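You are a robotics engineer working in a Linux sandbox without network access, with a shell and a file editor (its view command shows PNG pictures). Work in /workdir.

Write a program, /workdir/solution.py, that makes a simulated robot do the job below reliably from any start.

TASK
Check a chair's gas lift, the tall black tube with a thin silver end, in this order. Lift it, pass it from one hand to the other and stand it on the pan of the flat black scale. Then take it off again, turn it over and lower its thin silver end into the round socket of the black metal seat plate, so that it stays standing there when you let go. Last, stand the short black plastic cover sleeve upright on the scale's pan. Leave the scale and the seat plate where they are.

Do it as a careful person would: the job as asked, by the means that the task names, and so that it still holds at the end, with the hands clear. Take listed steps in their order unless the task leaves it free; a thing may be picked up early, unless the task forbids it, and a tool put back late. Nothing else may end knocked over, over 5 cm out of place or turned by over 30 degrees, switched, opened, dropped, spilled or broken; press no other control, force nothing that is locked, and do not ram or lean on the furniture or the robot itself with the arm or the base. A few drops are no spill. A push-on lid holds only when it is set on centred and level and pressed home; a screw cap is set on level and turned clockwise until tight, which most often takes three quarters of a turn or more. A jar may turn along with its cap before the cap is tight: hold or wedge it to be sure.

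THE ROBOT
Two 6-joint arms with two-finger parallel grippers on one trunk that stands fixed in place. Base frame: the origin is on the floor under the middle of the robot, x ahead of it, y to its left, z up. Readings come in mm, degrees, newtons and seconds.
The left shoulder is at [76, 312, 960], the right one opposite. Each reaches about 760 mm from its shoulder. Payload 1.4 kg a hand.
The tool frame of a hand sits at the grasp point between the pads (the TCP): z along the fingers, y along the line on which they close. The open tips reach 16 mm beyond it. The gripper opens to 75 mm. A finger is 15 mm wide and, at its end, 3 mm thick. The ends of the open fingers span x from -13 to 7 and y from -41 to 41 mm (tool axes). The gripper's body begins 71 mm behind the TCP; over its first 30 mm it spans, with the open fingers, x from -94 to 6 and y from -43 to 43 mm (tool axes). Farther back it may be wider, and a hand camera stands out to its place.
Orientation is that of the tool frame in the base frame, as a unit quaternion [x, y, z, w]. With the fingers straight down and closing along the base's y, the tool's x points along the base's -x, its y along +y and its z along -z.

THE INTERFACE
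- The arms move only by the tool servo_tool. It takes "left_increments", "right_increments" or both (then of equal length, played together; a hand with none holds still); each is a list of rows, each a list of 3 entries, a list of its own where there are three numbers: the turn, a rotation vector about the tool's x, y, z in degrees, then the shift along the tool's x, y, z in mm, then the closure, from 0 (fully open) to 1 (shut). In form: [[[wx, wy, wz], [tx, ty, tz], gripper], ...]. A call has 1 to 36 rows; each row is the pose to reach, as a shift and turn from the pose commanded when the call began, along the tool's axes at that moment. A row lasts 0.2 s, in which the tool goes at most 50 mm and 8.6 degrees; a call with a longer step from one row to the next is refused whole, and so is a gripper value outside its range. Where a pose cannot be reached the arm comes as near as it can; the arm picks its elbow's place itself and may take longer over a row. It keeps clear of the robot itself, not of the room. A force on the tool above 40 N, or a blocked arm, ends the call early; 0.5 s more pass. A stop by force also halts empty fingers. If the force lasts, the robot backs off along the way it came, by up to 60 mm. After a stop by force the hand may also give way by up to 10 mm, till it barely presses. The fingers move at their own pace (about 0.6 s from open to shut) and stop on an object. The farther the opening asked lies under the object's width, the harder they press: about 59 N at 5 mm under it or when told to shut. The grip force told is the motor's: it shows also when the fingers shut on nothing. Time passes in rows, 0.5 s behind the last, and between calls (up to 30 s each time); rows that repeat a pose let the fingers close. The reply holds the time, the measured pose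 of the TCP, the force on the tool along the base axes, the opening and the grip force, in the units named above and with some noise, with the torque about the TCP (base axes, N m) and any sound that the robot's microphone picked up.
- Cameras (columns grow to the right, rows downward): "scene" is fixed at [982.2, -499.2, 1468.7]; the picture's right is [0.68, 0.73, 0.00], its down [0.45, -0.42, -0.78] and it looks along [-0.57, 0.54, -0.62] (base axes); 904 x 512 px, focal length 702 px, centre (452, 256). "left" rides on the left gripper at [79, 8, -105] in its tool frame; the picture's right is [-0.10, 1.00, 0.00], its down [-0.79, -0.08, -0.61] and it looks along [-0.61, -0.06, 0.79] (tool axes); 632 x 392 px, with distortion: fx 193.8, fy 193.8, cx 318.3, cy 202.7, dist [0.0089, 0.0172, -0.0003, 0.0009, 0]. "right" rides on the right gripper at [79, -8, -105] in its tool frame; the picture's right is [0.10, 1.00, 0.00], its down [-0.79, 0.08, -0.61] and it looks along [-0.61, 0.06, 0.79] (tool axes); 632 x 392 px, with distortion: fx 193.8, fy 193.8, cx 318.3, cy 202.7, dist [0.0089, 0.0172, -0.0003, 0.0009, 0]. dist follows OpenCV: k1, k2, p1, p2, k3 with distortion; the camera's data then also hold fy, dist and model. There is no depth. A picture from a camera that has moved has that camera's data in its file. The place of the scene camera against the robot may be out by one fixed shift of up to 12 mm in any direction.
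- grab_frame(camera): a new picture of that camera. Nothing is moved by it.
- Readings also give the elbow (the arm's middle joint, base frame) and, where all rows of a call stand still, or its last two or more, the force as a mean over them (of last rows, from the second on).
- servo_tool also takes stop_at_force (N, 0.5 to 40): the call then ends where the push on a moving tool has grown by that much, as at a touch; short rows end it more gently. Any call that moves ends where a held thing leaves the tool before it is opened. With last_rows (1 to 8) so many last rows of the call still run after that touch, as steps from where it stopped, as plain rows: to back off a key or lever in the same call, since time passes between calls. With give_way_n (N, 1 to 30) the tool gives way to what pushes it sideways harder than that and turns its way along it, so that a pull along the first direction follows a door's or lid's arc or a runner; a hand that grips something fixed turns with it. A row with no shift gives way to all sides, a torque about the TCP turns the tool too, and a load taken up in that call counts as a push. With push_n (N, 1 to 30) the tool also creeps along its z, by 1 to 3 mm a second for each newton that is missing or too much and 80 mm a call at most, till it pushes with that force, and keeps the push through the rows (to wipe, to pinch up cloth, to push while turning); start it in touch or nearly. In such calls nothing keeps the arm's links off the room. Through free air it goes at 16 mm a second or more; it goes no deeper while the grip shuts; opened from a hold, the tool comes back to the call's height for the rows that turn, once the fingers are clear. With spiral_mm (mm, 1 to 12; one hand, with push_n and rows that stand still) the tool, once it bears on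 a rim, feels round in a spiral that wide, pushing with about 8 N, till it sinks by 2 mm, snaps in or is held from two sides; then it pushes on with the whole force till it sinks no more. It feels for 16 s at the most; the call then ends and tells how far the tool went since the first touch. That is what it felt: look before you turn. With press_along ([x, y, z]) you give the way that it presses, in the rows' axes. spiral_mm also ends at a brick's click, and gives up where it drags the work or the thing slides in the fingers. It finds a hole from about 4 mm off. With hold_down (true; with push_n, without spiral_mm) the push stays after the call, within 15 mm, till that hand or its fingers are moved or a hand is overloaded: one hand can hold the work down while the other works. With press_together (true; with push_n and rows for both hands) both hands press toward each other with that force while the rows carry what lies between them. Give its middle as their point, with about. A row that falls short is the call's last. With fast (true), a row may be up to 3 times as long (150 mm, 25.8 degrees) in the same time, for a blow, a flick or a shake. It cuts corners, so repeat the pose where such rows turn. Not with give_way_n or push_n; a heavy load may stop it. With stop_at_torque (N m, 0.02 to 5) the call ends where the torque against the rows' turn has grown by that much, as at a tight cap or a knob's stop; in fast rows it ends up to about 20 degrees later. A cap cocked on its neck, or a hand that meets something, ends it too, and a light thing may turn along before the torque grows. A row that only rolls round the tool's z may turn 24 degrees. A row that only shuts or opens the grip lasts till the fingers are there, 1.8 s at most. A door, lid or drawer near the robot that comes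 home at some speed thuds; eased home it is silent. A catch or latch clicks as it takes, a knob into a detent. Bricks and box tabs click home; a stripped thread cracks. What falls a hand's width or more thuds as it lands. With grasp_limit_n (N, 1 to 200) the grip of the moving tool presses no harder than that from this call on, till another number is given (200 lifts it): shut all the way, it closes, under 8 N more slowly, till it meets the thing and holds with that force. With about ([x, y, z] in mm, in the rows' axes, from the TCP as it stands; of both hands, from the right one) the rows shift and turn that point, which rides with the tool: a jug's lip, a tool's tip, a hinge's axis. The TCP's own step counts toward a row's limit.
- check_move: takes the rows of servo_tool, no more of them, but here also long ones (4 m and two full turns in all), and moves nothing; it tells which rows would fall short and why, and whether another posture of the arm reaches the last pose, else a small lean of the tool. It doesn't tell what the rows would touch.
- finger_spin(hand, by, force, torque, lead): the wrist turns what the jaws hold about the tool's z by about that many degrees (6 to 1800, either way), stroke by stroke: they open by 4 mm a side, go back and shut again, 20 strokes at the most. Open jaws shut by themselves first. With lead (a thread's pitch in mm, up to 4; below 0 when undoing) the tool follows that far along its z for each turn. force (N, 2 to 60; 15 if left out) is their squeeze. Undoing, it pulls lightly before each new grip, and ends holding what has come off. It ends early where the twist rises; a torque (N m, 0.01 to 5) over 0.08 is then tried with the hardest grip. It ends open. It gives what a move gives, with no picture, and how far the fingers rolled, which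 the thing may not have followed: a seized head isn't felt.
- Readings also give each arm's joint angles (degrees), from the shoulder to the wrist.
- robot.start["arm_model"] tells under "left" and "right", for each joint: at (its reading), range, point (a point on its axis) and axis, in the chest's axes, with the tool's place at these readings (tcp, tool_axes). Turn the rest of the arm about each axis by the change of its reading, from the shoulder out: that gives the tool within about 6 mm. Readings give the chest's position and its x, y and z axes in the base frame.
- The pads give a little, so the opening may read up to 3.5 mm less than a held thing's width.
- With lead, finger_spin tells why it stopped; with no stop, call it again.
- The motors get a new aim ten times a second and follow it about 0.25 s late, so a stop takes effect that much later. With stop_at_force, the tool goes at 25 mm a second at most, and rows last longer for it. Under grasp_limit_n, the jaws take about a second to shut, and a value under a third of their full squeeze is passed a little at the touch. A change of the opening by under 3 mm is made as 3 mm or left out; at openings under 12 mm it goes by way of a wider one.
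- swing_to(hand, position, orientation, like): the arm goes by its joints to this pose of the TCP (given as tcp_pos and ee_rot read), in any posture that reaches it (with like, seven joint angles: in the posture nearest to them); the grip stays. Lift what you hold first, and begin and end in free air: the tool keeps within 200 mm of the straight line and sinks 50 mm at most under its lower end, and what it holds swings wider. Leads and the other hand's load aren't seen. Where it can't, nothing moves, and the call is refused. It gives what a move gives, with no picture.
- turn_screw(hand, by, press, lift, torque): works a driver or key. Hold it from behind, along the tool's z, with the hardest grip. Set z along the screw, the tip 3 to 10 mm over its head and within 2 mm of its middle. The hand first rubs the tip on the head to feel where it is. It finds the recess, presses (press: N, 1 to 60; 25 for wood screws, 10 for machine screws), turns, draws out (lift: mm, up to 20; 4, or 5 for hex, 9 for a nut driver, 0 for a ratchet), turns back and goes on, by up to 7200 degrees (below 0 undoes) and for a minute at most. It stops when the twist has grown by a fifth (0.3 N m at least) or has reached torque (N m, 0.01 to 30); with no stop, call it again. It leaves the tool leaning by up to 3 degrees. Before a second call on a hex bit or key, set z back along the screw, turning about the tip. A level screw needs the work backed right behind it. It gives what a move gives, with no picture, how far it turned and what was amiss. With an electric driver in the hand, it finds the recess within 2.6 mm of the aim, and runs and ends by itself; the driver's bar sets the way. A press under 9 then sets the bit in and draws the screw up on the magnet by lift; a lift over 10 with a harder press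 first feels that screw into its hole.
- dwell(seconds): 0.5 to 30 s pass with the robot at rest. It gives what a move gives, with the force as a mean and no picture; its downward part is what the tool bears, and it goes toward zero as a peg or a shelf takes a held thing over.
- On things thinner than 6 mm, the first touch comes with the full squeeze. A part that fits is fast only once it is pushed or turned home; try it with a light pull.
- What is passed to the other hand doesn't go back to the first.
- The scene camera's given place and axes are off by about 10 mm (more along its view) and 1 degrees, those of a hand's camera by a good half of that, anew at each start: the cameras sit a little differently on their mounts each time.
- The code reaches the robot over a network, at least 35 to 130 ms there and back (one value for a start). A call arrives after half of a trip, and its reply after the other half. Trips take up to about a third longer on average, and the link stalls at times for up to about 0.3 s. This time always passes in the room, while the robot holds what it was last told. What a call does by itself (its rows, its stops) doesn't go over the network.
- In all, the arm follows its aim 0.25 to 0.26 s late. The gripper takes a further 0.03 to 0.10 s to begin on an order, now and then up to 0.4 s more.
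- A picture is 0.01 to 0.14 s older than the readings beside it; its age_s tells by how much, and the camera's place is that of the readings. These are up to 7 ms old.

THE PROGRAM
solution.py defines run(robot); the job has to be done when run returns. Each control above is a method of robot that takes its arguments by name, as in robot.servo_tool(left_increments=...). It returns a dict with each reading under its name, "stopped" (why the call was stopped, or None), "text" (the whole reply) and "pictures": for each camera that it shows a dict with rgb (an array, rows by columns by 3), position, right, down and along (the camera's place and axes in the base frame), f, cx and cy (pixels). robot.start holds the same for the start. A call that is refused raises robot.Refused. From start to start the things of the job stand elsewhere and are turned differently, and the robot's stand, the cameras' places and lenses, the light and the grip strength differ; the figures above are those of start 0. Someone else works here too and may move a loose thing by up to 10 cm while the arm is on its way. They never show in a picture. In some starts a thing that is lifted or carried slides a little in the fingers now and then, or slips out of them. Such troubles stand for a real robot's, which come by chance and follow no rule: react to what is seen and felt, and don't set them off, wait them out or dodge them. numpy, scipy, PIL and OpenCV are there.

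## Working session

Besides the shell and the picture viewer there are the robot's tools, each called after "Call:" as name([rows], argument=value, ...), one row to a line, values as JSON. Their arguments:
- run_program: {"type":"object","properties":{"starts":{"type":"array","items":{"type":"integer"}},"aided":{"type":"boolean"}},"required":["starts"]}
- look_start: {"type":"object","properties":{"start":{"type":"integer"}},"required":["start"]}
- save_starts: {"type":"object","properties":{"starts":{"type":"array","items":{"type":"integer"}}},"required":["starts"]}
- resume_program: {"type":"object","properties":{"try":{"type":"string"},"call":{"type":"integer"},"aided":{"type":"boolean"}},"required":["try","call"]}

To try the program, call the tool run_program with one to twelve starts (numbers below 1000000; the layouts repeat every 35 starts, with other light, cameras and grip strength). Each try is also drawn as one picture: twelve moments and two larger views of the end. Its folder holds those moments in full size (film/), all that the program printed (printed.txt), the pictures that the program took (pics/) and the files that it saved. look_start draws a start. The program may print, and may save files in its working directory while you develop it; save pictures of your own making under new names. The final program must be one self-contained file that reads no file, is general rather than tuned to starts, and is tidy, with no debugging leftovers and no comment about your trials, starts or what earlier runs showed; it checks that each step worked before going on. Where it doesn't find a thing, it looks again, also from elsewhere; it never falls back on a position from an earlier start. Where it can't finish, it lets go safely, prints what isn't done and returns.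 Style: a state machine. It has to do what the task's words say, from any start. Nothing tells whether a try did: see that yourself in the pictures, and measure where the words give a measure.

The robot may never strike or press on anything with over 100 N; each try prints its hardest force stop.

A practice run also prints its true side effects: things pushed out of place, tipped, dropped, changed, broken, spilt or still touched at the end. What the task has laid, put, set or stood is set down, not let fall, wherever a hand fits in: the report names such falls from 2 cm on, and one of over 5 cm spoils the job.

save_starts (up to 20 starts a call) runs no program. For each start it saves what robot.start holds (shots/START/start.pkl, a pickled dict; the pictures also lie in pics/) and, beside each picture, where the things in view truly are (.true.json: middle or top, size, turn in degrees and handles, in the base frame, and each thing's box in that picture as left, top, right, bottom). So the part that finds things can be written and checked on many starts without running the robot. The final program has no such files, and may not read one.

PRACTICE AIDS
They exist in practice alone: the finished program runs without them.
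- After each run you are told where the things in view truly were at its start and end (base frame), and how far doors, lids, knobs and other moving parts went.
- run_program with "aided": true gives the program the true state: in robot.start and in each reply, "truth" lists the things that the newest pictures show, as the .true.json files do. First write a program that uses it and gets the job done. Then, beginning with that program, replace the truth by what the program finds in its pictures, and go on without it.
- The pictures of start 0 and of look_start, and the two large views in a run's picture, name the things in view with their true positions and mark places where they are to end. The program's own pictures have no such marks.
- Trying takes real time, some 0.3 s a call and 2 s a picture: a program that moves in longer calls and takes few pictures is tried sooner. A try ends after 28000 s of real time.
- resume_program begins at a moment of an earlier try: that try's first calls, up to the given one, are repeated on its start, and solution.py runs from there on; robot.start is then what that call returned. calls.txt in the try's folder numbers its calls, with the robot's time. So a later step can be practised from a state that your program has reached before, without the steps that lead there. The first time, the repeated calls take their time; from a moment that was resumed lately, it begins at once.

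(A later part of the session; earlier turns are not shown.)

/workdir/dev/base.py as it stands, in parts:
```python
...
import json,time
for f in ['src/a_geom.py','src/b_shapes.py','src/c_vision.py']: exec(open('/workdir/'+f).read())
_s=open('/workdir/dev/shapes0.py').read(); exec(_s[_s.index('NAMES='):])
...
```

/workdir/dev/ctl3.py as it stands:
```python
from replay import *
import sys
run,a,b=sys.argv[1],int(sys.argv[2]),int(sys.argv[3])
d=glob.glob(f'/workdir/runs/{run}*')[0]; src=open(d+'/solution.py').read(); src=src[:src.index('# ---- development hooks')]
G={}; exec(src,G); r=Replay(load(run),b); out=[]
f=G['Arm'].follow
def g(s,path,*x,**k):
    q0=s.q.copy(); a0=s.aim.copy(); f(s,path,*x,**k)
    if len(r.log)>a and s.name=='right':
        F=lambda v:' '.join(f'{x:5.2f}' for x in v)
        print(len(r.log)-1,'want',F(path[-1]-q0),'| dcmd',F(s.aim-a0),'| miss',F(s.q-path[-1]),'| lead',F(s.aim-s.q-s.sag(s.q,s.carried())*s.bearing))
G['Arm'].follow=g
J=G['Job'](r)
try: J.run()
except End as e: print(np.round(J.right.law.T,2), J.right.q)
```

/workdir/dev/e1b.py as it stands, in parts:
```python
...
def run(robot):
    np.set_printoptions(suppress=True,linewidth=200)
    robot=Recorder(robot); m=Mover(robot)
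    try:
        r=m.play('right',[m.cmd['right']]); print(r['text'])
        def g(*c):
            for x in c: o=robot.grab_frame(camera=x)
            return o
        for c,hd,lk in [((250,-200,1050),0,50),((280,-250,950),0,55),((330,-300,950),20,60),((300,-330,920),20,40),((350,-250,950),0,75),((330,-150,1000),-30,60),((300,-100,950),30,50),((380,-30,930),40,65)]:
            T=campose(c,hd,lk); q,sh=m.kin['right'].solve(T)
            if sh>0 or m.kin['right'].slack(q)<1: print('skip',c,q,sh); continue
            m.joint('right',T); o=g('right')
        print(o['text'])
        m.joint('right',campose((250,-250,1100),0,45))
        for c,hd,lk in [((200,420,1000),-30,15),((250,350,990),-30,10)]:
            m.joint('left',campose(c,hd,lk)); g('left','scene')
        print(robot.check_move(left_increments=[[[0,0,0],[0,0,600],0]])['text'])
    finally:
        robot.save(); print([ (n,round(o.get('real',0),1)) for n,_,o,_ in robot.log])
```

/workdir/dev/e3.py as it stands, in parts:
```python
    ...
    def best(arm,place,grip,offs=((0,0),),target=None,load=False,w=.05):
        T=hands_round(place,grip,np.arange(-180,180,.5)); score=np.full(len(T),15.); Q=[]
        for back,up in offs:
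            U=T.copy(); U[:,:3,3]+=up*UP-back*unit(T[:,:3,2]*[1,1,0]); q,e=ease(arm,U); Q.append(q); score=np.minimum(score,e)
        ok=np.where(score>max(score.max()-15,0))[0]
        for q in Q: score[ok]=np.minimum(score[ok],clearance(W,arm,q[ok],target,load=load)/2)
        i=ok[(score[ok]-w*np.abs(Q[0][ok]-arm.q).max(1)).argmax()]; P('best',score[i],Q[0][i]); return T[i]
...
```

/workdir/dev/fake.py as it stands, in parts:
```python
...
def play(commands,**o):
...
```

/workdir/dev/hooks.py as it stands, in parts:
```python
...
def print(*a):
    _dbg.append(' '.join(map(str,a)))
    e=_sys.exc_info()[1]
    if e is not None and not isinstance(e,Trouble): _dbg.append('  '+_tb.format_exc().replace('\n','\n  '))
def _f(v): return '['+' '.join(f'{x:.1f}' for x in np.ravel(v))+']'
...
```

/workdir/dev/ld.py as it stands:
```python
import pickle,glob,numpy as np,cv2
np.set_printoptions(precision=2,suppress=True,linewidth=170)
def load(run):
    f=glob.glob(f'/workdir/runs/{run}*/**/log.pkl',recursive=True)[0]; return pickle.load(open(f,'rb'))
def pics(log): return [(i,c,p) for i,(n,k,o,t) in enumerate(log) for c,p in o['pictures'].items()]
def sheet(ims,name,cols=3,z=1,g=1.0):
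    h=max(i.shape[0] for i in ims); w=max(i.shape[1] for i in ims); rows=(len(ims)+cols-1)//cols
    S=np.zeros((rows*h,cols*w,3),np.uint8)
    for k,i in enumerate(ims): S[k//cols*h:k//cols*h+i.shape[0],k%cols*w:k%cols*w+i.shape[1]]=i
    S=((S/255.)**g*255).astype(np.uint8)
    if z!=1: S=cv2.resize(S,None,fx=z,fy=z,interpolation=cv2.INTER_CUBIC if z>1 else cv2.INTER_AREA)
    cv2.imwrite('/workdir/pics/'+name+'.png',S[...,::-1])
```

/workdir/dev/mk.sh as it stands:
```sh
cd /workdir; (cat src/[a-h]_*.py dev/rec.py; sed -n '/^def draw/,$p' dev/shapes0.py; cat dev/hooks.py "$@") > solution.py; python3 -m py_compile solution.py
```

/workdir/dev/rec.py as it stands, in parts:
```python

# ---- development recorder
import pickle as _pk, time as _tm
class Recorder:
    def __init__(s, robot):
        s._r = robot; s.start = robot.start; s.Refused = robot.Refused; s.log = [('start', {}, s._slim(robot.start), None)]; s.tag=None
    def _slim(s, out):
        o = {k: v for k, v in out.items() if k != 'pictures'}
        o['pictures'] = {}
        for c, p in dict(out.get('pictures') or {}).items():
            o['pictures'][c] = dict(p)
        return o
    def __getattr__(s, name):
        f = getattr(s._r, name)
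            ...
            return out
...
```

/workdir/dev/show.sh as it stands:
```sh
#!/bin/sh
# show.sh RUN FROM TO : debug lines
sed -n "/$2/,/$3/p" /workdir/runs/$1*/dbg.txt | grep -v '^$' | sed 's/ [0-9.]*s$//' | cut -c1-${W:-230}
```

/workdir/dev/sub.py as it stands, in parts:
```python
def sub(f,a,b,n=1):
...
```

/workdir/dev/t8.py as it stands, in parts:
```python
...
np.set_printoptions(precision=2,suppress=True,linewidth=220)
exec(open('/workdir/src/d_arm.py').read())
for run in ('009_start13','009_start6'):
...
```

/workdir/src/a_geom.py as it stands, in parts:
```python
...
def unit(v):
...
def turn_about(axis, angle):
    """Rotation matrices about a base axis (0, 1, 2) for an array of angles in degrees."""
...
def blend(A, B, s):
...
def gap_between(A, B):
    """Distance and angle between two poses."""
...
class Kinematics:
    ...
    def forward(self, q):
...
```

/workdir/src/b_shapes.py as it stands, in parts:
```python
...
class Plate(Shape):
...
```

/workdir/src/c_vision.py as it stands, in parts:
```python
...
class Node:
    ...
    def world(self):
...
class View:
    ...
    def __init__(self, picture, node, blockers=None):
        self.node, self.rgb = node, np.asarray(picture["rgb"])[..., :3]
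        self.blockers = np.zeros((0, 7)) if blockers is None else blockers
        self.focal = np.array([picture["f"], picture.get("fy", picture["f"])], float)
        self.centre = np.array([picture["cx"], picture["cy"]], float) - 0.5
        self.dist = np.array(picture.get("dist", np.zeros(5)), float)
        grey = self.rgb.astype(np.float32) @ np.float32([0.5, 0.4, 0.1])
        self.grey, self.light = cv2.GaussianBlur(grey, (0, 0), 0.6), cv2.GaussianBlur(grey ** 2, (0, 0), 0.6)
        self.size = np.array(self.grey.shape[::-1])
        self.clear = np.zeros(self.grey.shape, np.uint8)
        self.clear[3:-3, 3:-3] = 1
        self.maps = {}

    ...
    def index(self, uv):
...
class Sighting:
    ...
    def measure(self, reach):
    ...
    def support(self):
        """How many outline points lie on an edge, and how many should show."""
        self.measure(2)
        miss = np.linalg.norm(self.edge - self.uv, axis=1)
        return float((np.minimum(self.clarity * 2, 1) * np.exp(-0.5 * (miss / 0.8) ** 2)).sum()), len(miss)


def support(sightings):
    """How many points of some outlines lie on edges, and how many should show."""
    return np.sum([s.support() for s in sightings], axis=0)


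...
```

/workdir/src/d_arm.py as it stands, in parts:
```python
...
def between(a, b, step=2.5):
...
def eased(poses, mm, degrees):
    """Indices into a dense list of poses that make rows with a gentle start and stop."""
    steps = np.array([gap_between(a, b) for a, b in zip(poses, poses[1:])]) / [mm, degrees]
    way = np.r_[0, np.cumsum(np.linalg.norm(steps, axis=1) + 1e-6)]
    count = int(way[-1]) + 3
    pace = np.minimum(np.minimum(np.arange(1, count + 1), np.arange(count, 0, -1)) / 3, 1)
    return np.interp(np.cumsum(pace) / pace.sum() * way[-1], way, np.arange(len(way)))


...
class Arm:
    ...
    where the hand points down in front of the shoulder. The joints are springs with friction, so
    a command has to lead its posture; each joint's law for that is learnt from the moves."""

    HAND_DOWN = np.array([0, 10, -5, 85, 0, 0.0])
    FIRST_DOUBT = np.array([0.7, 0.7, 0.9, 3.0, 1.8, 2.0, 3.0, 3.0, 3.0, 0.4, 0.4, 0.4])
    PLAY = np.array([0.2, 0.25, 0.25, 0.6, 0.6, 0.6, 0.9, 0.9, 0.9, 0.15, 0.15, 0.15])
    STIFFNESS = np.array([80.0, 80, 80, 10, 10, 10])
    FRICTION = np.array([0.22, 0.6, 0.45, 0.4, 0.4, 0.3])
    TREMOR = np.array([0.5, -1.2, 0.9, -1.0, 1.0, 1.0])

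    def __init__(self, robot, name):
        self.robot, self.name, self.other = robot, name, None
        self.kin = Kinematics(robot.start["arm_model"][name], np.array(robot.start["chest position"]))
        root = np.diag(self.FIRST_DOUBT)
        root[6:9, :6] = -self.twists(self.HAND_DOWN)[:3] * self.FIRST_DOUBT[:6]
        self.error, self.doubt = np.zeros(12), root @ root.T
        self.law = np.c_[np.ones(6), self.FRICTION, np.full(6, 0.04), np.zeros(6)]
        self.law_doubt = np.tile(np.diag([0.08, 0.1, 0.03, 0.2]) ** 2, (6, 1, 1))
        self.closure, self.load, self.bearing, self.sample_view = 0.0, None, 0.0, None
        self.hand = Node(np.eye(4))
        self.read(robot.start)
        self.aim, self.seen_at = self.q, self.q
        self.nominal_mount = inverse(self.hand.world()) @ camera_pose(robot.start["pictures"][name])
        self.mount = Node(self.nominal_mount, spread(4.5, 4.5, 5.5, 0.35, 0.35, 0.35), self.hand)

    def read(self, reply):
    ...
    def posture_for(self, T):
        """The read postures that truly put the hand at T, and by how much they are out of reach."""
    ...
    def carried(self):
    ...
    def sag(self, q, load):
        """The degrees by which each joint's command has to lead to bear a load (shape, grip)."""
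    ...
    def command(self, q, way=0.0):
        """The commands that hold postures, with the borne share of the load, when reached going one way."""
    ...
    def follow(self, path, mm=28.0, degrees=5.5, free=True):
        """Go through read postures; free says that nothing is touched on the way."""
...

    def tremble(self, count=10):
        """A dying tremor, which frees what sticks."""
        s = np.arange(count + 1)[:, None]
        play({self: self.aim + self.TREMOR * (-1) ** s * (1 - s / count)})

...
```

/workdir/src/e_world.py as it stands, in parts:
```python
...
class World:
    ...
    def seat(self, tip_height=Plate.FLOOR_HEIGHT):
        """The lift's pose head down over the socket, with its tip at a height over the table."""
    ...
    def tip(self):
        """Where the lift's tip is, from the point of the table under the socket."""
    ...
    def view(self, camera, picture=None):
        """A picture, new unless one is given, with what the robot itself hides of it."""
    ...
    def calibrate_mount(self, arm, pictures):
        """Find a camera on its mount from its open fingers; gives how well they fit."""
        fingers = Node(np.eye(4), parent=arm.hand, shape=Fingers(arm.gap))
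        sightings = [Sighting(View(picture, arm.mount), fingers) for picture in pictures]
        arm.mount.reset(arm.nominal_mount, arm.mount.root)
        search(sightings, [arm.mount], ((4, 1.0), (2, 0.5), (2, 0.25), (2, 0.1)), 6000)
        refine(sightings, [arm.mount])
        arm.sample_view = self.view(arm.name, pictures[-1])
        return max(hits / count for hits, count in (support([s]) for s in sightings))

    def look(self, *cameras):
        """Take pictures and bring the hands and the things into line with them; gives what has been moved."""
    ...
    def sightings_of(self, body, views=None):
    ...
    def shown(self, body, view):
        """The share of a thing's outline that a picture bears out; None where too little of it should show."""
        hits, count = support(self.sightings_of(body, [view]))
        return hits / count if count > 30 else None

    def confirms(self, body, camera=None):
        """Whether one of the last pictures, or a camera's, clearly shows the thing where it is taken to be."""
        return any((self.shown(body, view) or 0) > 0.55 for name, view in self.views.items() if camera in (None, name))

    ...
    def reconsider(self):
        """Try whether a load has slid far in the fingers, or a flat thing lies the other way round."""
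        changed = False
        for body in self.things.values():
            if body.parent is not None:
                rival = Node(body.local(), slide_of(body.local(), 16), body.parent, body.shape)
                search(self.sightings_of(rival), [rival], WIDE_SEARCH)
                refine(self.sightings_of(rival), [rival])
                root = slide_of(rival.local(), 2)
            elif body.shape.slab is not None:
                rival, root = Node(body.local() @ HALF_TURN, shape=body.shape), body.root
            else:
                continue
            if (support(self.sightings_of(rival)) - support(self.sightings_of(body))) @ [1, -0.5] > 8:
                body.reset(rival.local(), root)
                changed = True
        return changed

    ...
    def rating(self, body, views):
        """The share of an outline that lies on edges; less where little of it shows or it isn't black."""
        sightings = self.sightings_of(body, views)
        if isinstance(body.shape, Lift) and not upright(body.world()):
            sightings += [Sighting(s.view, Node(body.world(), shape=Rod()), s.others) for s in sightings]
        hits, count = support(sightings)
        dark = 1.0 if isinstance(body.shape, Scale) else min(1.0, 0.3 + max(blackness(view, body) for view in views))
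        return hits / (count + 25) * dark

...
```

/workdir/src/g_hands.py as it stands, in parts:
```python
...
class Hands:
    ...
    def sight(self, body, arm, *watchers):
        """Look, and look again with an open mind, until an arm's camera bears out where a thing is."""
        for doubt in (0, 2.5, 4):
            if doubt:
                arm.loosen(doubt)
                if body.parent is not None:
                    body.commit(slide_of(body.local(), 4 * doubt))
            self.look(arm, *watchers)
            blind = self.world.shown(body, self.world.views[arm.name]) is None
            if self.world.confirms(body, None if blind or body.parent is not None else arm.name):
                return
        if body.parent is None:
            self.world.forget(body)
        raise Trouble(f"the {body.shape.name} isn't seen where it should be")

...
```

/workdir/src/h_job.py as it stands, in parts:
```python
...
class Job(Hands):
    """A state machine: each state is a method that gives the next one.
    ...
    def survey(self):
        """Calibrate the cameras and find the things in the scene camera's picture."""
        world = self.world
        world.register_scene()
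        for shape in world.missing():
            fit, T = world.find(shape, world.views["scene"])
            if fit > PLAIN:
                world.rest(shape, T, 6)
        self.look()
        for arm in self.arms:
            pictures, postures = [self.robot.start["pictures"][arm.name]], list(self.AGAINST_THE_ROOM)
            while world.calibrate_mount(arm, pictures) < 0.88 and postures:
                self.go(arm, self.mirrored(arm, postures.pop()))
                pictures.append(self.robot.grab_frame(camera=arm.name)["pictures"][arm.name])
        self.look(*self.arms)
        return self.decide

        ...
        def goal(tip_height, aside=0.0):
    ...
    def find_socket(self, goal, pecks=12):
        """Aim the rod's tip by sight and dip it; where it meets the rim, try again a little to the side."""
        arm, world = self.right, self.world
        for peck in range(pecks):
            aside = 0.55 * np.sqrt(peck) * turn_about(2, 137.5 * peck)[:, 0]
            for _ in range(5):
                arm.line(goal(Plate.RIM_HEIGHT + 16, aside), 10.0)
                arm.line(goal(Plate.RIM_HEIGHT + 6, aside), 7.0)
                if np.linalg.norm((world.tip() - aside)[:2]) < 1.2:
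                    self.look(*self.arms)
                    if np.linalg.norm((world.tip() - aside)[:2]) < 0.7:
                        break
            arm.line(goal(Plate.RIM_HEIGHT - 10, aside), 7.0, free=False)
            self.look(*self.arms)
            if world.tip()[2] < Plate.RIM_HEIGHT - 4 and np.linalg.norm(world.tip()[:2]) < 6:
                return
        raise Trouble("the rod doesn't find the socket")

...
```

```bash
cd /workdir; sed -n '1,3p;130,138p' runs/010_start15/calls.txt | cut -c1-150; cat > dev/exp1.py <<'EOF'

# ---- experiment
_log=_pk.load(open('/workdir/runs/010_start15/log.pkl','rb')); _N=134
class _Pre:
    def __init__(s,robot): s._r=robot; s.start=_log[0][2]; s.Refused=robot.Refused; s.i=0
    def __getattr__(s,name):
        def g(**k):
            s.i+=1
            if s.i<=_N: assert _log[s.i][0]==name; return _log[s.i][2]
            return getattr(s._r,name)(**k)
        return g
_run=run
def run(robot): _run(_Pre(robot))
class _Done(BaseException): pass
def _follow(self,path,mm,tail,creep,rest):
    corners = np.r_[[self.q], path]
    dense = np.concatenate([[self.q]] + [between(a, b, 1.0)[1:] for a, b in zip(corners, corners[1:])])
    resting, anchor = self.command(self.q), self.q
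    ways = [np.clip((self.aim - resting) / (self.command(self.q, 1.0) - resting), -1, 1)]
    for q in dense[1:]:
        moves = np.abs(q - anchor) > 0.04
        ways.append(np.where(moves, np.sign(q - anchor), ways[-1]))
        anchor = np.where(moves, q, anchor)
    commands = np.r_[[self.aim], self.command(dense[1:], np.array(ways[1:]))]
    P=self.kin.forward(commands)
    steps = np.array([gap_between(a, b) for a, b in zip(P, P[1:])]) / [1, .2]
    way = np.r_[0, np.cumsum(np.linalg.norm(steps, axis=1) + 1e-6)]
    s=[way[-1]]
    while s[-1]>0: s.append(s[-1]-min(mm,creep if way[-1]-s[-1]<tail else creep+.5*(way[-1]-s[-1]-tail)))
    at=np.interp(s[-2::-1]+[way[-1]]*rest,way,np.arange(len(way)))
    play({self: np.column_stack([np.interp(at, np.arange(len(dense)), column) for column in commands.T])})
    return len(at)
def _exp(J,goal):
    a=J.right; F=lambda v:' '.join(f'{x:5.2f}' for x in v)
    for mm,tail,creep,rest in((7,0,2.3,0),(7,10,1.0,0),(4,6,.5,0),(12,0,6,0),(7,0,2.3,10)):
        print('pace',mm,tail,creep,rest); L=[];T=[]
        for k in range(5):
            for h in (84,72):
                G=goal(h); here=a.hand.world()
                path = a.posture_for(np.array([blend(here, G, s) for s in np.linspace(0, 1, 13)[1:]]))[0]
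                n=_follow(a,path,mm,tail,creep,rest)
                lead=a.aim-a.q-a.sag(a.q,a.carried())
                print('  ',h,n,F(lead),_f(J.world.tip()))
                if h==72: L.append(lead); T.append(J.world.tip())
        print('mean',F(np.mean(L,0)),'sd',F(np.std(L,0)),'tip',F(np.std(T,0)))
    raise _Done()
Job.find_socket=_exp
_r2=run
def run(robot):
    try: _r2(robot)
    except _Done: pass
EOF
sh dev/mk.sh dev/exp1.py
```

```text
1 0.1 s grab_frame
2 4.2 s grab_frame
3 10.0 s servo_tool
130 226.3 s servo_tool
131 232.5 s servo_tool
132 232.7 s grab_frame
133 232.8 s grab_frame
134 233.0 s grab_frame
135 236.4 s servo_tool
136 238.5 s servo_tool
137 238.6 s grab_frame
138 238.8 s grab_frame
```

Call:
resume_program(try="010_start15", call=134)

```text
start 15: the program ran to its end; ended at 465 s after 50 calls; force stops 0; side effects: gas lift is still touched; gas lift does not stay where it was left; picture: runs/011_start15/film.png
truly, at the start (base frame, mm): gas lift middle [330.0, 20.0, 860.0], turned -78.0 degrees; parts scale pan top [522.0, -15.0, 733.0], turned -45.0 degrees; gas lift socket top [774.0, -255.0, 746.0], turned 37.0 degrees; gas lift cover middle [705.0, 258.0, 746.0], turned 5.0 degrees; parts scale tare button middle [487.0, -128.0, 734.0], slid to -0.0 (shut 0.0, open 2.0); parts scale middle [509.0, -28.0, 724.0], turned -45.0 degrees; short screw middle [442.0, 462.0, 790.0], turned -60.0 degrees; short screw middle [553.0, 418.0, 790.0], turned -60.0 degrees
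truly, at the end (base frame, mm): gas lift middle [779.0, -255.0, 937.0], turned 127.0 degrees; parts scale pan top [522.0, -15.0, 733.0], turned -45.0 degrees; gas lift socket top [774.0, -255.0, 746.0], turned 37.0 degrees; gas lift cover middle [705.0, 258.0, 746.0], turned 5.0 degrees; tilt tension knob middle [715.0, -177.0, 764.0], turned to 0.0 degrees (shut 0.0, open 720.0); seat plate middle [747.0, -219.0, 746.0], turned 37.0 degrees; height lever middle [919.0, -146.0, 746.0], turned to -0.0 degrees (shut 0.0, open 6.0); parts scale middle [509.0, -28.0, 724.0], turned -45.0 degrees; driver bit middle [1095.0, -147.0, 883.0], turned to -0.0 degrees (shut 0.0, open 360.0); parts scale tare button middle [487.0, -128.0, 734.0], slid to -0.0 (shut 0.0, open 2.0); inner sleeve of the cover middle [705.0, 258.0, 762.0], slid to -0.0 (shut 0.0, open 46.0); middle sleeve of the cover middle [705.0, 258.0, 754.0], slid to -0.0 (shut 0.0, open 46.0); driver trigger middle [1147.0, -199.0, 842.0], slid to -0.0 (shut 0.0, open 7.0); cordless driver middle [1151.0, -203.0, 831.0], turned -45.0 degrees; pack release middle [1112.0, -163.0, 754.0], turned to -0.0 degrees (shut 0.0, open 12.0); battery pack middle [1150.0, -202.0, 737.0], turned -45.0 degrees
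truly, parts that move: parts scale tare button slides from 0 (shut) to 2 (open) mm: -0 at the start, -0 to -0 on the way, -0 at the end; tilt tension knob turns from 0 (shut) to 720 (open) degrees: 0 at the start, 0 to 0 on the way, 0 at the end; inner sleeve of the cover slides from 0 (shut) to 46 (open) mm: -0 at the start, -0 to -0 on the way, -0 at the end; middle sleeve of the cover slides from 0 (shut) to 46 (open) mm: -0 at the start, -0 to -0 on the way, -0 at the end; height lever turns from 0 (shut) to 6 (open) degrees: -0 at the start, -0 to -0 on the way, -0 at the end; top drawer slides from 0 (shut) to 380 (open) mm: 0 at the start, 0 to 0 on the way, 0 at the end; driver bit turns from 0 (shut) to 360 (open) degrees: -0 at the start, -0 to -0 on the way, -0 at the end; driver trigger slides from 0 (shut) to 7 (open) mm: -0 at the start, -0 to -0 on the way, -0 at the end
pace 7 0 2.3 0
mean  0.07  1.35  0.27 -0.83  0.08 -0.03 sd  0.13  0.11  0.12  0.11  0.12  0.13 tip  0.74  1.37  1.56
pace 7 10 1.0 0
mean  0.03  1.11  0.50 -0.72  0.20 -0.15 sd  0.11  0.08  0.11  0.18  0.16  0.22 tip  1.00  2.30  0.88
pace 4 6 0.5 0
mean -0.05  1.11  0.45 -0.83  0.17 -0.21 sd  0.04  0.04  0.17  0.18  0.07  0.18 tip  0.31  1.26  0.33
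pace 12 0 6 0
mean -0.10  0.31  0.80 -0.68  0.29 -0.21 sd  0.02  0.85  0.45  0.41  0.05  0.05 tip  1.24  0.41  2.55
pace 7 0 2.3 10
mean -0.04  0.96  0.98 -1.04  0.19 -0.17 sd  0.10  0.21  0.37  0.13  0.08  0.14 tip  1.11  1.20  0.82
```

```bash
cd /workdir; sed -n '/^pace 7 0 2.3 0/,$p' runs/011_start15/dbg.txt | grep -v law | head -62
```

```text
pace 7 0 2.3 0
   84 6 -0.15  1.49  0.10 -0.65 -0.13  0.13 [1.0 0.5 89.4]
   72 5 -0.05  1.38  0.33 -0.72  0.12 -0.17 [1.8 -1.2 77.6]
   84 9  0.04 -1.20 -1.09  0.66  0.18  0.13 [-3.2 3.1 79.1]
   72 8 -0.11  1.36  0.22 -0.73  0.03 -0.07 [1.2 -0.6 76.5]
   84 8 -0.02 -1.25 -0.87  1.21 -0.23  0.03 [0.3 -0.2 82.3]
   72 9  0.19  1.22  0.47 -1.02  0.13 -0.07 [0.8 1.6 75.8]
   84 9 -0.07 -1.35 -0.69  0.67 -0.02  0.23 [-1.2 -1.4 80.5]
   72 9  0.18  1.25  0.10 -0.87  0.24 -0.07 [-0.4 1.3 73.8]
   84 8 -0.03 -0.98 -1.77  1.18  0.03  0.34 [-3.6 -0.7 78.3]
   72 9  0.17  1.52  0.24 -0.82 -0.12  0.22 [1.1 2.4 78.2]
mean  0.07  1.35  0.27 -0.83  0.08 -0.03 sd  0.13  0.11  0.12  0.11  0.12  0.13 tip  0.74  1.37  1.56
pace 7 10 1.0 0
   84 19 -0.04 -1.11 -1.14  1.44  0.33 -0.28 [0.3 -1.7 82.6]
   72 19  0.14  1.20  0.47 -0.69  0.12  0.23 [1.9 3.9 76.7]
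   84 19 -0.08 -1.34 -1.04  1.64 -0.13 -0.38 [1.0 -1.1 81.4]
   72 19  0.16  1.13  0.32 -0.85  0.13 -0.07 [0.4 1.9 74.2]
   84 19 -0.11 -1.29 -0.90  0.87 -0.01  0.03 [-1.3 -0.2 80.4]
   72 18 -0.11  1.19  0.51 -0.95  0.44 -0.38 [1.3 -0.6 75.9]
   84 18 -0.10 -1.45 -0.45  0.92  0.44 -0.38 [0.7 -0.8 82.1]
   72 18 -0.03  1.06  0.65 -0.71  0.33 -0.28 [2.7 -1.4 76.3]
   84 19  0.18 -1.45 -0.42  1.27  0.13  0.13 [2.1 3.7 83.7]
   72 19 -0.03  0.99  0.54 -0.40 -0.02 -0.27 [3.3 -2.4 75.9]
mean  0.03  1.11  0.50 -0.72  0.20 -0.15 sd  0.11  0.08  0.11  0.18  0.16  0.22 tip  1.00  2.30  0.88
pace 4 6 0.5 0
   84 27  0.08 -1.41 -0.95  1.21  0.34  0.24 [-0.7 3.7 79.8]
   72 26 -0.12  1.19  0.13 -0.53  0.23 -0.38 [1.1 -0.0 74.5]
   84 24 -0.09 -1.40 -1.00  1.18  0.24 -0.27 [-0.9 -0.8 79.4]
   72 26 -0.05  1.09  0.56 -1.03  0.24  0.13 [0.9 0.4 74.8]
   84 25 -0.05 -1.42 -0.62  1.14  0.23 -0.48 [0.7 0.5 81.9]
   72 25  0.01  1.06  0.63 -0.93  0.21 -0.28 [1.6 -1.0 75.4]
   84 27  0.20 -1.48 -0.76  0.89 -0.09  0.13 [-1.3 3.9 79.2]
   72 27 -0.08  1.12  0.43 -0.73  0.10 -0.27 [1.7 -2.3 75.3]
   84 27  0.17 -1.40 -0.55  0.92  0.13  0.02 [0.0 4.2 81.9]
   72 26 -0.04  1.11  0.51 -0.95  0.08 -0.27 [1.2 -2.8 75.1]
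mean -0.05  1.11  0.45 -0.83  0.17 -0.21 sd  0.04  0.04  0.17  0.18  0.07  0.18 tip  0.31  1.26  0.33
pace 12 0 6 0
   84 5  0.22 -1.47 -1.34  1.18  0.35  0.03 [-2.9 2.5 75.8]
   72 5 -0.13  0.84  0.82 -1.05  0.33 -0.27 [1.5 -0.5 73.9]
   84 5 -0.17 -1.60 -0.65  0.68  0.43  0.13 [-1.7 0.6 77.9]
   72 3 -0.11 -0.80  1.46 -1.18  0.34 -0.17 [4.8 -1.0 81.4]
   84 2 -0.13 -1.52  0.14  0.19  0.44  0.24 [-7.1 -0.5 71.6]
   72 5 -0.07  1.06  0.74 -0.39  0.32 -0.17 [4.4 -1.4 78.3]
   84 5  0.16 -1.51 -1.08  1.18  0.23  0.13 [-1.8 3.4 77.4]
   72 3 -0.08 -0.63  0.05 -0.08  0.21 -0.18 [2.7 -1.1 76.4]
   84 3  0.09 -1.37 -1.11  0.84  0.31  0.13 [-3.0 3.8 77.6]
   72 5 -0.11  1.10  0.93 -0.70  0.23 -0.28 [4.2 -0.3 79.1]
mean -0.10  0.31  0.80 -0.68  0.29 -0.21 sd  0.02  0.85  0.45  0.41  0.05  0.05 tip  1.24  0.41  2.55
pace 7 0 2.3 10
   84 18 -0.10 -1.47 -0.89  0.86  0.23  0.13 [-1.8 0.5 78.2]
   72 18 -0.11  1.07  0.68 -0.79  0.22 -0.38 [2.4 0.4 76.4]
   84 18 -0.14 -1.38 -0.91  1.07  0.21 -0.07 [-0.8 -0.7 80.0]
   72 18 -0.13  1.24  0.45 -1.03  0.20  0.03 [0.7 1.2 75.8]
   84 18 -0.10 -1.33 -0.73  0.81  0.20 -0.59 [-0.9 0.4 80.9]
   72 18 -0.06  0.90  1.28 -1.15  0.10 -0.17 [3.6 -0.6 77.8]
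   84 16  0.04 -1.49 -0.10  0.70 -0.11  0.13 [-6.0 -1.6 71.9]
   72 18  0.16  0.99  1.03 -1.13  0.13 -0.07 [2.5 2.2 77.0]
   84 19 -0.15 -1.46 -0.09  0.60 -0.02  0.24 [1.1 -0.3 83.7]
   72 18 -0.07  0.60  1.44 -1.12  0.32 -0.28 [3.8 -1.1 75.6]
mean -0.04  0.96  0.98 -1.04  0.19 -0.17 sd  0.10  0.21  0.37  0.13  0.08  0.14 tip  1.11  1.20  0.82
  Traceback (most recent call last):
    File "solution.py", line 1996, in run
```

```bash
cd /workdir/dev; python3 - <<'EOF'
from sub import sub
sub('d_arm.py','''    """Indices into a dense list of poses that make rows with a gentle start and stop."""
    steps = np.array([gap_between(a, b) for a, b in zip(poses, poses[1:])]) / [mm, degrees]
    way = np.r_[0, np.cumsum(np.linalg.norm(steps, axis=1) + 1e-6)]
    count = int(way[-1]) + 3
    pace = np.minimum(np.minimum(np.arange(1, count + 1), np.arange(count, 0, -1)) / 3, 1)
    return np.interp(np.cumsum(pace) / pace.sum() * way[-1], way, np.arange(len(way)))
''','''    """Indices into a dense list of poses that make rows with a gentle start and a creeping stop."""
    steps = np.array([gap_between(a, b) for a, b in zip(poses, poses[1:])]) / [mm, degrees]
    way, marks = np.r_[0, np.cumsum(np.linalg.norm(steps, axis=1) + 1e-6)], [0.0]
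    while marks[-1] < way[-1]:
        marks.append(marks[-1] + np.clip(min(len(marks) / 3, 0.3 * (way[-1] - marks[-1])), 0.07, 1))
    return np.interp(marks[1:], way, np.arange(len(way)))
''')
sub('d_arm.py','''    def tremble(self, count=10):''','''    def run_up(self, start, end):
        """Come to a posture from beyond another, with every joint going one way: that repeats best."""
        self.follow([start - self.RUN_UP * np.where(end - start > -0.15, 1, -1), end], 7.0, 1.4)

    def go_on(self, start, end, count=20):
        """Carry the last move on, slowly, by the step between two postures."""
        play({self: np.linspace(self.aim, self.aim + self.command(end) - self.command(start), count + 1)[1:]})

    def tremble(self, count=10):''')
sub('d_arm.py','''    TREMOR =''','''    RUN_UP = np.array([0.35, 0.3, 0.5, 0.6, 0.6, 0.6])
    TREMOR =''')
s=open('/workdir/src/h_job.py').read()
a=s.index('        for peck in range(pecks):'); b=s.index('            self.look(*self.arms)\n            if world.tip()[2] <')
s=s[:a]+'''        inward = unit((arm.kin.foot - world.seat()[:3, 3]) * [1, 1, 0])

        def postures(*heights):
            return [arm.posture_for(goal(Plate.RIM_HEIGHT + height, aside))[0] for height in heights]

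        for peck in range(pecks):
            aside = 0.7 * inward + 0.55 * np.sqrt(peck) * turn_about(2, 137.5 * peck)[:, 0]
            for _ in range(5):
                arm.run_up(*postures(18, 5))
                if np.linalg.norm((world.tip() - aside)[:2]) < 1.5:
                    self.look(*self.arms)
                    if np.linalg.norm((world.tip() - aside)[:2]) < 0.7:
                        break
            arm.go_on(*postures(world.tip()[2] - Plate.RIM_HEIGHT, -11))
'''+s[b:]
s=s.replace('''where it meets the rim, try again a little to the side."""''','''where it meets the rim, try again a little to the side.

        A tip that is pressed on the rim slides away from the shoulder, so the aim is a little short."""''')
open('/workdir/src/h_job.py','w').write(s)
sub('c_vision.py','''        """How many outline points lie on an edge, and how many should show."""
        self.measure(2)
        miss = np.linalg.norm(self.edge - self.uv, axis=1)
        return float((np.minimum(self.clarity * 2, 1) * np.exp(-0.5 * (miss / 0.8) ** 2)).sum()), len(miss)
''','''        """How many outline points lie on an edge, how many should show, and how many are lost in the dark."""
        self.measure(2)
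        hits = np.minimum(self.clarity * 2, 1) * np.exp(-0.5 * ((self.edge - self.uv) ** 2).sum(1) / 0.8 ** 2)
        sides = [self.view.grey[self.view.index(self.uv + step * self.n)] for step in (-3, 3)]
        return hits.sum(), len(hits), (1 - hits) @ (np.maximum(*sides) < self.view.dark)
''')
sub('c_vision.py','''    """How many points of some outlines lie on edges, and how many should show."""
''','')
sub('c_vision.py','''        self.size = np.array(self.grey.shape[::-1])
''','''        self.size, self.dark = np.array(self.grey.shape[::-1]), 0.55 * np.percentile(self.grey, 70)
''')
sub('e_world.py','for hits, count in (support([s]) for s in sightings))','for hits, count, _ in (s.support() for s in sightings))')
sub('e_world.py','''        hits, count = support(self.sightings_of(body, [view]))
        return hits / count if count > 30 else None
''','''        hits, count, lost = support(self.sightings_of(body, [view]))
        return hits / (count - 0.7 * lost) if count - 0.7 * lost > 25 else None
''')
sub('e_world.py','''    def confirms(self, body, camera=None):''','''    def confirms(self, body, camera=None, share=0.55):''')
sub('e_world.py','or 0) > 0.55 for name','or 0) > share for name')
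sub('e_world.py','@ [1, -0.5] > 8','@ [1, -0.5, 0.3] > 8')
sub('e_world.py','hits, count = support(sightings)\n        dark','hits, count, _ = support(sightings)\n        dark')
sub('g_hands.py','for doubt in (0, 2.5, 4):','for doubt, share in ((0, 0.58), (2.5, 0.52), (4, 0.45)):')
sub('g_hands.py','body.parent is not None else arm.name):','body.parent is not None else arm.name, share):')
EOF
cd ..; W=175 sh dev/show.sh 010_start13 'STATE stand_cover' 'zzz' | head -24; W=175 sh dev/show.sh 010_start3 'STATE take_cover' 'STATE stand' | head -14
```

```text
STATE stand_cover 181 t 300.0
  182 go l 3 [-20, 38, 26, -45, -35, 15] [2.9 -1.8 1.4][-0.1 -0.9 0.1]
  L184 sl se:91/35 sc:74/25 ga:74/87 co:68/69 | [546.2 36.2 815.9] t2.1 err [-0.8 -0.8 -0.1] 2 s64 dip19 dep-5
  185 line l [2.2 0.7 0.2][-0.1 -0.2 0.3]
  L187 sl se:92/20 sc:75/67 ga:73/- co:60/79 | [541.3 38.4 779.2] t0.8 err [-0.7 -0.6 0.2] 0 s64 dip20 dep-5
  188 line l [4.9 -2.3 8.4][-0.6 -1.2 -0.1]
  L191 sl se:92/5 sc:72/38 ga:73/- co:61/64 | [541.5 39.5 755.0] t1.6 err [-5.5 2.5 -9.0] 0 s64 dip20 dep-5
  192 grip l 0.0 74.9
  193 line l [-1.6 -0.2 2.1][-0.2 0.5 -0.4]
  L195 sl se:92/32 sc:79/72 ga:73/85 co:56/52 | [547.9 35.6 764.0] t0.0 err [0.9 -1.4 0.0] 0
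  L197 sl se:92/34 sc:79/72 ga:72/84 co:58/53 | [547.9 35.5 764.0] t0.0 err [0.9 -1.5 0.0] 0
  L199 sl se:92/35 sc:79/72 ga:72/83 co:56/54 | [548.0 35.5 764.0] t0.0 err [1.0 -1.5 0.0] 0
Trouble in stand_cover: the cover sleeve isn't seen where it should be
STATE recover 199 t 325.3
  201 line l [2.6 -1.2 2.1][0.2 -0.6 0.3]
  L204 slr se:92/35/90 sc:78/59/- ga:73/79/85 | [512.9 -145.3 891.0] t180.0 err [-1.1 -0.3 0.0] 180 tip [-0.6 0.1 31.0]
STATE search 204 t 332.9
  L207 slr se:92/33/91 sc:78/59/- ga:73/79/87 | [512.9 -145.3 891.0] t180.0 err [-1.1 -0.3 0.0] 180 tip [-0.6 0.1 31.0]
  find cover sleeve 0.46 [548.0 35.4 733.0][0.0 0.0 1.0]
  find cover sleeve 0.4 [584.0 13.2 768.3][-0.8 0.5 -0.1]
  find cover sleeve 0.55 [544.9 40.0 733.0][0.0 0.0 1.0]
  find cover sleeve 0.42 [459.9 -47.9 765.6][1.0 0.2 0.0]
  find cover sleeve 0.37 [869.8 -738.1 715.0][0.0 0.0 1.0]
  find cover sleeve 0.33 [832.4 -720.6 748.3][0.9 -0.4 0.0]
STATE take_cover 172 t 250.5
  hold left 13.9 [3.0 0.0 34.0] dip 45
  hold right -1.1 [3.0 0.0 47.0] dip 26
  173 go r 1 [-42, -15, 0, 85, 0, 0] [0.9 0.2 0.5][0.4 -0.1 0.1]
  174 go l 1 [-13, 35, 9, 2, -8, 8] [-2.9 1.6 -5.3][0.1 0.8 -0.4]
  find cover sleeve 0.77 [551.5 206.9 715.0][0.0 0.0 1.0]
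  L176 sl se:87/91 sc:85/97 co:97/85 ga:54/- | [550.8 207.3 746.0] t0.0 err [0.8 -0.7 0.0] 0
Trouble in take_cover: the cover sleeve has been moved
STATE recover 176 t 262.2
  L180 slr se:88/91/87 sc:85/97/- co:97/86/- ga:54/-/81 | [398.3 -220.3 891.0] t180.0 err [1.3 -0.3 2.0] 180 tip [1.0 0.4 31.0]
STATE take_cover 180 t 265.1
  hold left 14.8 [3.0 0.0 34.0] dip 45
  hold right -2.5 [3.0 0.0 40.0] dip 34
  181 go l 2 [-10, 30, 32, -16, 0, 1] [1.5 -0.4 3.1][-0.4 -0.5 0.2]
```

```bash
cd /workdir; W=175 sh dev/show.sh 010_start13 'STATE take_cover' 'STATE stand' | head -24; python3 -c "
import cv2,numpy as np,glob
fs=sorted(glob.glob('runs/010_start13/v1[67]*.jpg')+glob.glob('runs/010_start13/v18*.jpg')); print(fs[-5:])
a=cv2.imread('runs/010_start13/v176.jpg'); b=cv2.imread('runs/010_start13/v191.jpg')
cv2.imwrite('pics/t.png',np.vstack([a[:,:1536],b[:,:1536]]))"
```

```text
STATE take_cover 160 t 268.0
  hold left -2.5 [3.0 0.0 56.0] dip 21
  hold right -inf None
  161 go r 2 [-42, -15, 0, 85, 0, 0] [1.1 -1.9 -3.0][0.5 0.2 -0.2]
  162 go l 1 [-14, 59, -16, -26, -2, 0] [0.1 1.0 4.8][-0.3 -0.1 -0.3]
  L164 sl se:91/- sc:79/- ga:73/- co:98/79 | [787.8 119.9 746.0] t0.0 err [-0.2 -1.1 0.0] 0
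  165 go l 1 [-14, 64, -14, -33, -1, 1] [0.8 0.1 1.1][-0.3 -0.3 0.4]
  L167 sl se:91/- sc:79/- ga:73/- co:93/79 | [787.9 119.7 746.0] t0.0 err [-0.1 -1.3 0.0] 0
  168 line l [-4.4 -2.7 -4.8][-0.1 0.3 -0.2]
  L170 sl se:91/- sc:80/- ga:74/- co:94/75 | [787.9 119.7 746.0] t0.0 err [-0.1 -1.3 0.0] 0
  171 line l [2.4 -0.3 15.1][-0.1 -1.2 0.1]
  L173 sl se:91/- sc:79/- ga:74/- co:89/17 | [788.0 119.8 746.0] t0.0 err [0.0 -1.2 0.0] 0
  L175 sl se:91/- sc:80/- ga:74/- co:97/87 | [788.0 119.9 746.0] t0.0 err [-0.0 -1.1 0.0] 0
  176 line l [-2.3 0.6 -2.6][0.0 0.2 -0.1]
  177 grip l 1.0 67.0
  179 line l [-4.1 1.5 -16.2][0.4 1.8 0.0]
  reconsidered
  L181 sl se:91/- sc:79/- ga:75/- co:96/79 | [789.3 120.4 768.8] t2.2 err [-0.7 0.4 -3.2] 2 s64 dip19 dep-5
STATE stand_cover 181 t 300.0
STATE take_cover 229 t 387.7
  hold left 14.0 [3.0 0.0 34.0] dip 45
  hold right 14.1 [3.0 0.0 34.0] dip 45
  231 go r 2 [34, 37, 2, 6, 0, 0] [-1.1 1.0 0.4][-0.1 -0.2 0.1]
  L233 sr se:92/74 sc:82/92 ga:72/- co:57/88 | [546.8 36.2 764.0] t0.0 err [-0.2 -0.8 0.0] 0
['runs/010_start13/v173.jpg', 'runs/010_start13/v175.jpg', 'runs/010_start13/v181.jpg', 'runs/010_start13/v184.jpg', 'runs/010_start13/v187.jpg'][ WARN:0@0.010] global loadsave.cpp:275 findDecoder imread_('runs/010_start13/v176.jpg'): can't open/read file: check file path/integrity
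Traceback (most recent call last):
  File "<string>", line 5, in <module>
    cv2.imwrite('pics/t.png',np.vstack([a[:,:1536],b[:,:1536]]))
                                        ~^^^^^^^^^
TypeError: 'NoneType' object is not subscriptable
```

```bash
cd /workdir/dev; sed -i "s/s.name=='right'/s.name==(sys.argv[4] if len(sys.argv)>4 else 'right')/; s/'want',F(path\[-1\]-q0),'| dcmd',F(s.aim-a0)/'aim',F(s.aim)/; s/'| miss'/'|miss'/" ctl3.py; python3 ctl3.py 010_start13 160 183 left | grep -v Trouble | head -8; python3 - <<'EOF'
from ld import *
L=load('010_start13')
for i in (165,168,171,176,177,178,179): print(i,L[i][2]['text'][:110].replace('\n',' '),L[i][2]['left_joint angles'],L[i][2]['left_ft_force'],len(L[i][1].get('left_increments',[])), L[i][2]['t'])
print(L[0][2]['arm_model']['left']['range'])
EOF
```

```text
162 aim -13.59 59.51 -15.63 -26.97 -1.40  0.02 |miss  0.23 -0.62  0.19  0.26 -0.58 -0.04 | lead -0.04  1.21  0.17 -0.97  0.68 -0.38
165 aim -13.63 65.28 -14.13 -33.96 -0.71  0.83 |miss -0.04  0.03  0.04 -0.47  0.33 -0.30 | lead -0.01  1.08  0.14 -0.47  0.29  0.33
168 aim -14.15 75.72 -33.02 -24.65 -1.56  1.12 |miss -0.30 -0.26  1.56 -1.04  0.07 -0.16 | lead -0.10  1.36 -1.63  1.14 -0.35  0.42
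171 aim -14.19 90.14 -61.67 -10.77 -1.74  1.14 |miss -0.03 -2.14  1.90 -0.92  0.19  0.17 | lead -0.07  3.48 -3.47  2.03 -0.54  0.24
176 aim -14.28 92.08 -66.99 -8.41 -1.55  0.56 |miss  0.02 -1.49  3.52 -1.80 -0.10  0.03 | lead -0.14  2.83 -5.08  2.91 -0.25 -0.23
179 aim -14.14 82.33 -58.52 -9.71 -1.31  0.90 |miss  0.04  1.19 -0.27  0.97 -0.01 -0.00 | lead -0.11 -1.06 -0.27  0.16  0.00  0.10
182 aim -19.79 38.79 25.90 -46.73 -35.94 15.02 |miss -0.18  0.37 -0.32 -0.94  0.35  0.08 | lead  0.04  0.81  0.03  0.10 -0.71  0.32
[[ 1.    0.99  0.99  1.    1.01  1.  ]
165 t: 283.4 left_tcp_pos: [719.6, 137.6, 816.0] left_ee_rot: [0.104, 0.794, -0.075, 0.594] left_ft_force: [-3.7,  [13.6, 64.2, 0.0, 75.7, -33.5, 89.0, -0.5] [-3.7, 1.4, 2.3] 6 283.4
168 t: 286.2 left_tcp_pos: [748.9, 124.6, 795.2] left_ee_rot: [0.11, 0.797, -0.077, 0.589] left_ft_force: [-7.4, 2 [14.0, 74.4, 0.0, 58.6, -25.8, 88.8, -0.7] [-7.4, 2.6, 2.4] 7 286.2
171 t: 289.0 left_tcp_pos: [783.7, 115.2, 804.4] left_ee_rot: [0.11, 0.789, -0.078, 0.6] left_ft_force: [-17.1, 4. [14.1, 86.7, 0.0, 31.8, -12.8, 88.8, -0.9] [-17.1, 4.9, 5.6] 7 289.0
176 t: 292.6 left_tcp_pos: [784.6, 114.2, 795.7] left_ee_rot: [0.111, 0.791, -0.079, 0.597] left_ft_force: [-13.1, [14.1, 89.2, 0.0, 28.1, -11.3, 88.7, -0.8] [-13.1, 3.0, 4.1] 8 292.6
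177 t: 295.3 left_tcp_pos: [785.4, 113.9, 797.0] left_ee_rot: [0.11, 0.79, -0.079, 0.598] left_ft_force: [-10.3, 2 [14.1, 89.7, 0.0, 27.0, -10.9, 88.7, -0.8] [-10.3, 2.3, 2.9] 6 295.3
178 t: 297.7 left_tcp_pos: [787.9, 114.5, 798.3] left_ee_rot: [0.109, 0.784, -0.079, 0.606] left_ft_force: [12.0,  [14.1, 90.3, 0.0, 26.5, -12.2, 88.7, -0.8] [12.0, -3.3, -3.5] 9 297.7
179 t: 300.0 left_tcp_pos: [784.2, 115.9, 826.7] left_ee_rot: [0.11, 0.794, -0.078, 0.593] left_ft_force: [9.9, -3 [14.0, 83.7, 0.0, 32.0, -9.1, 88.7, -0.8] [9.9, -3.1, -4.9] 8 300.0
[[-148.0, 173.0], [-88.0, 118.0], [0.0, 0.0], [2.0, 175.0], [-88.0, 88.0], [2.0, 178.0], [-118.0, 118.0]]
```

```bash
cd /workdir && ls && wc -l src/*.py dev/*.py && cat dev/mk.sh && ls runs
```

```text
__pycache__
dev
pics
runs
shots
solution.py
src
src_old
src_v2
start0
   167 src/a_geom.py
   194 src/b_shapes.py
   312 src/c_vision.py
   245 src/d_arm.py
   286 src/e_world.py
   182 src/f_plan.py
   188 src/g_hands.py
   348 src/h_job.py
    65 dev/b_shapes_base.py
    12 dev/base.py
    17 dev/cal1.py
    24 dev/ctl.py
     6 dev/ctl2.py
    15 dev/ctl3.py
    22 dev/det1.py
    30 dev/e1.py
    22 dev/e1b.py
    70 dev/e2.py
    62 dev/e3.py
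    22 dev/efit.py
    51 dev/exp1.py
    47 dev/fake.py
    20 dev/feas.py
    11 dev/feas2.py
    27 dev/feas3.py
    12 dev/fit1.py
    60 dev/fit2.py
    49 dev/fit3.py
    31 dev/fit4.py
    47 dev/fit5.py
    66 dev/hooks.py
    24 dev/kin0.py
    12 dev/ld.py
     9 dev/mock.py
    22 dev/rec.py
    24 dev/replay.py
    14 dev/rows.py
    52 dev/shapes0.py
     3 dev/sub.py
     6 dev/t1.py
    12 dev/t2.py
     5 dev/t3.py
    10 dev/t4.py
     6 dev/t5.py
    14 dev/t6.py
    22 dev/t7.py
    14 dev/t8.py
     9 dev/tools_list.py
    11 dev/top.py
  2979 total
cd /workdir; (cat src/[a-h]_*.py dev/rec.py; sed -n '/^def draw/,$p' dev/shapes0.py; cat dev/hooks.py "$@") > solution.py; python3 -m py_compile solution.py
003_start0
004_start6
005_start6
006_start11
007_start5
008_start5
009_start11
009_start13
009_start15
009_start27
009_start3
009_start6
010_start11
010_start13
010_start15
010_start3
011_start15
```

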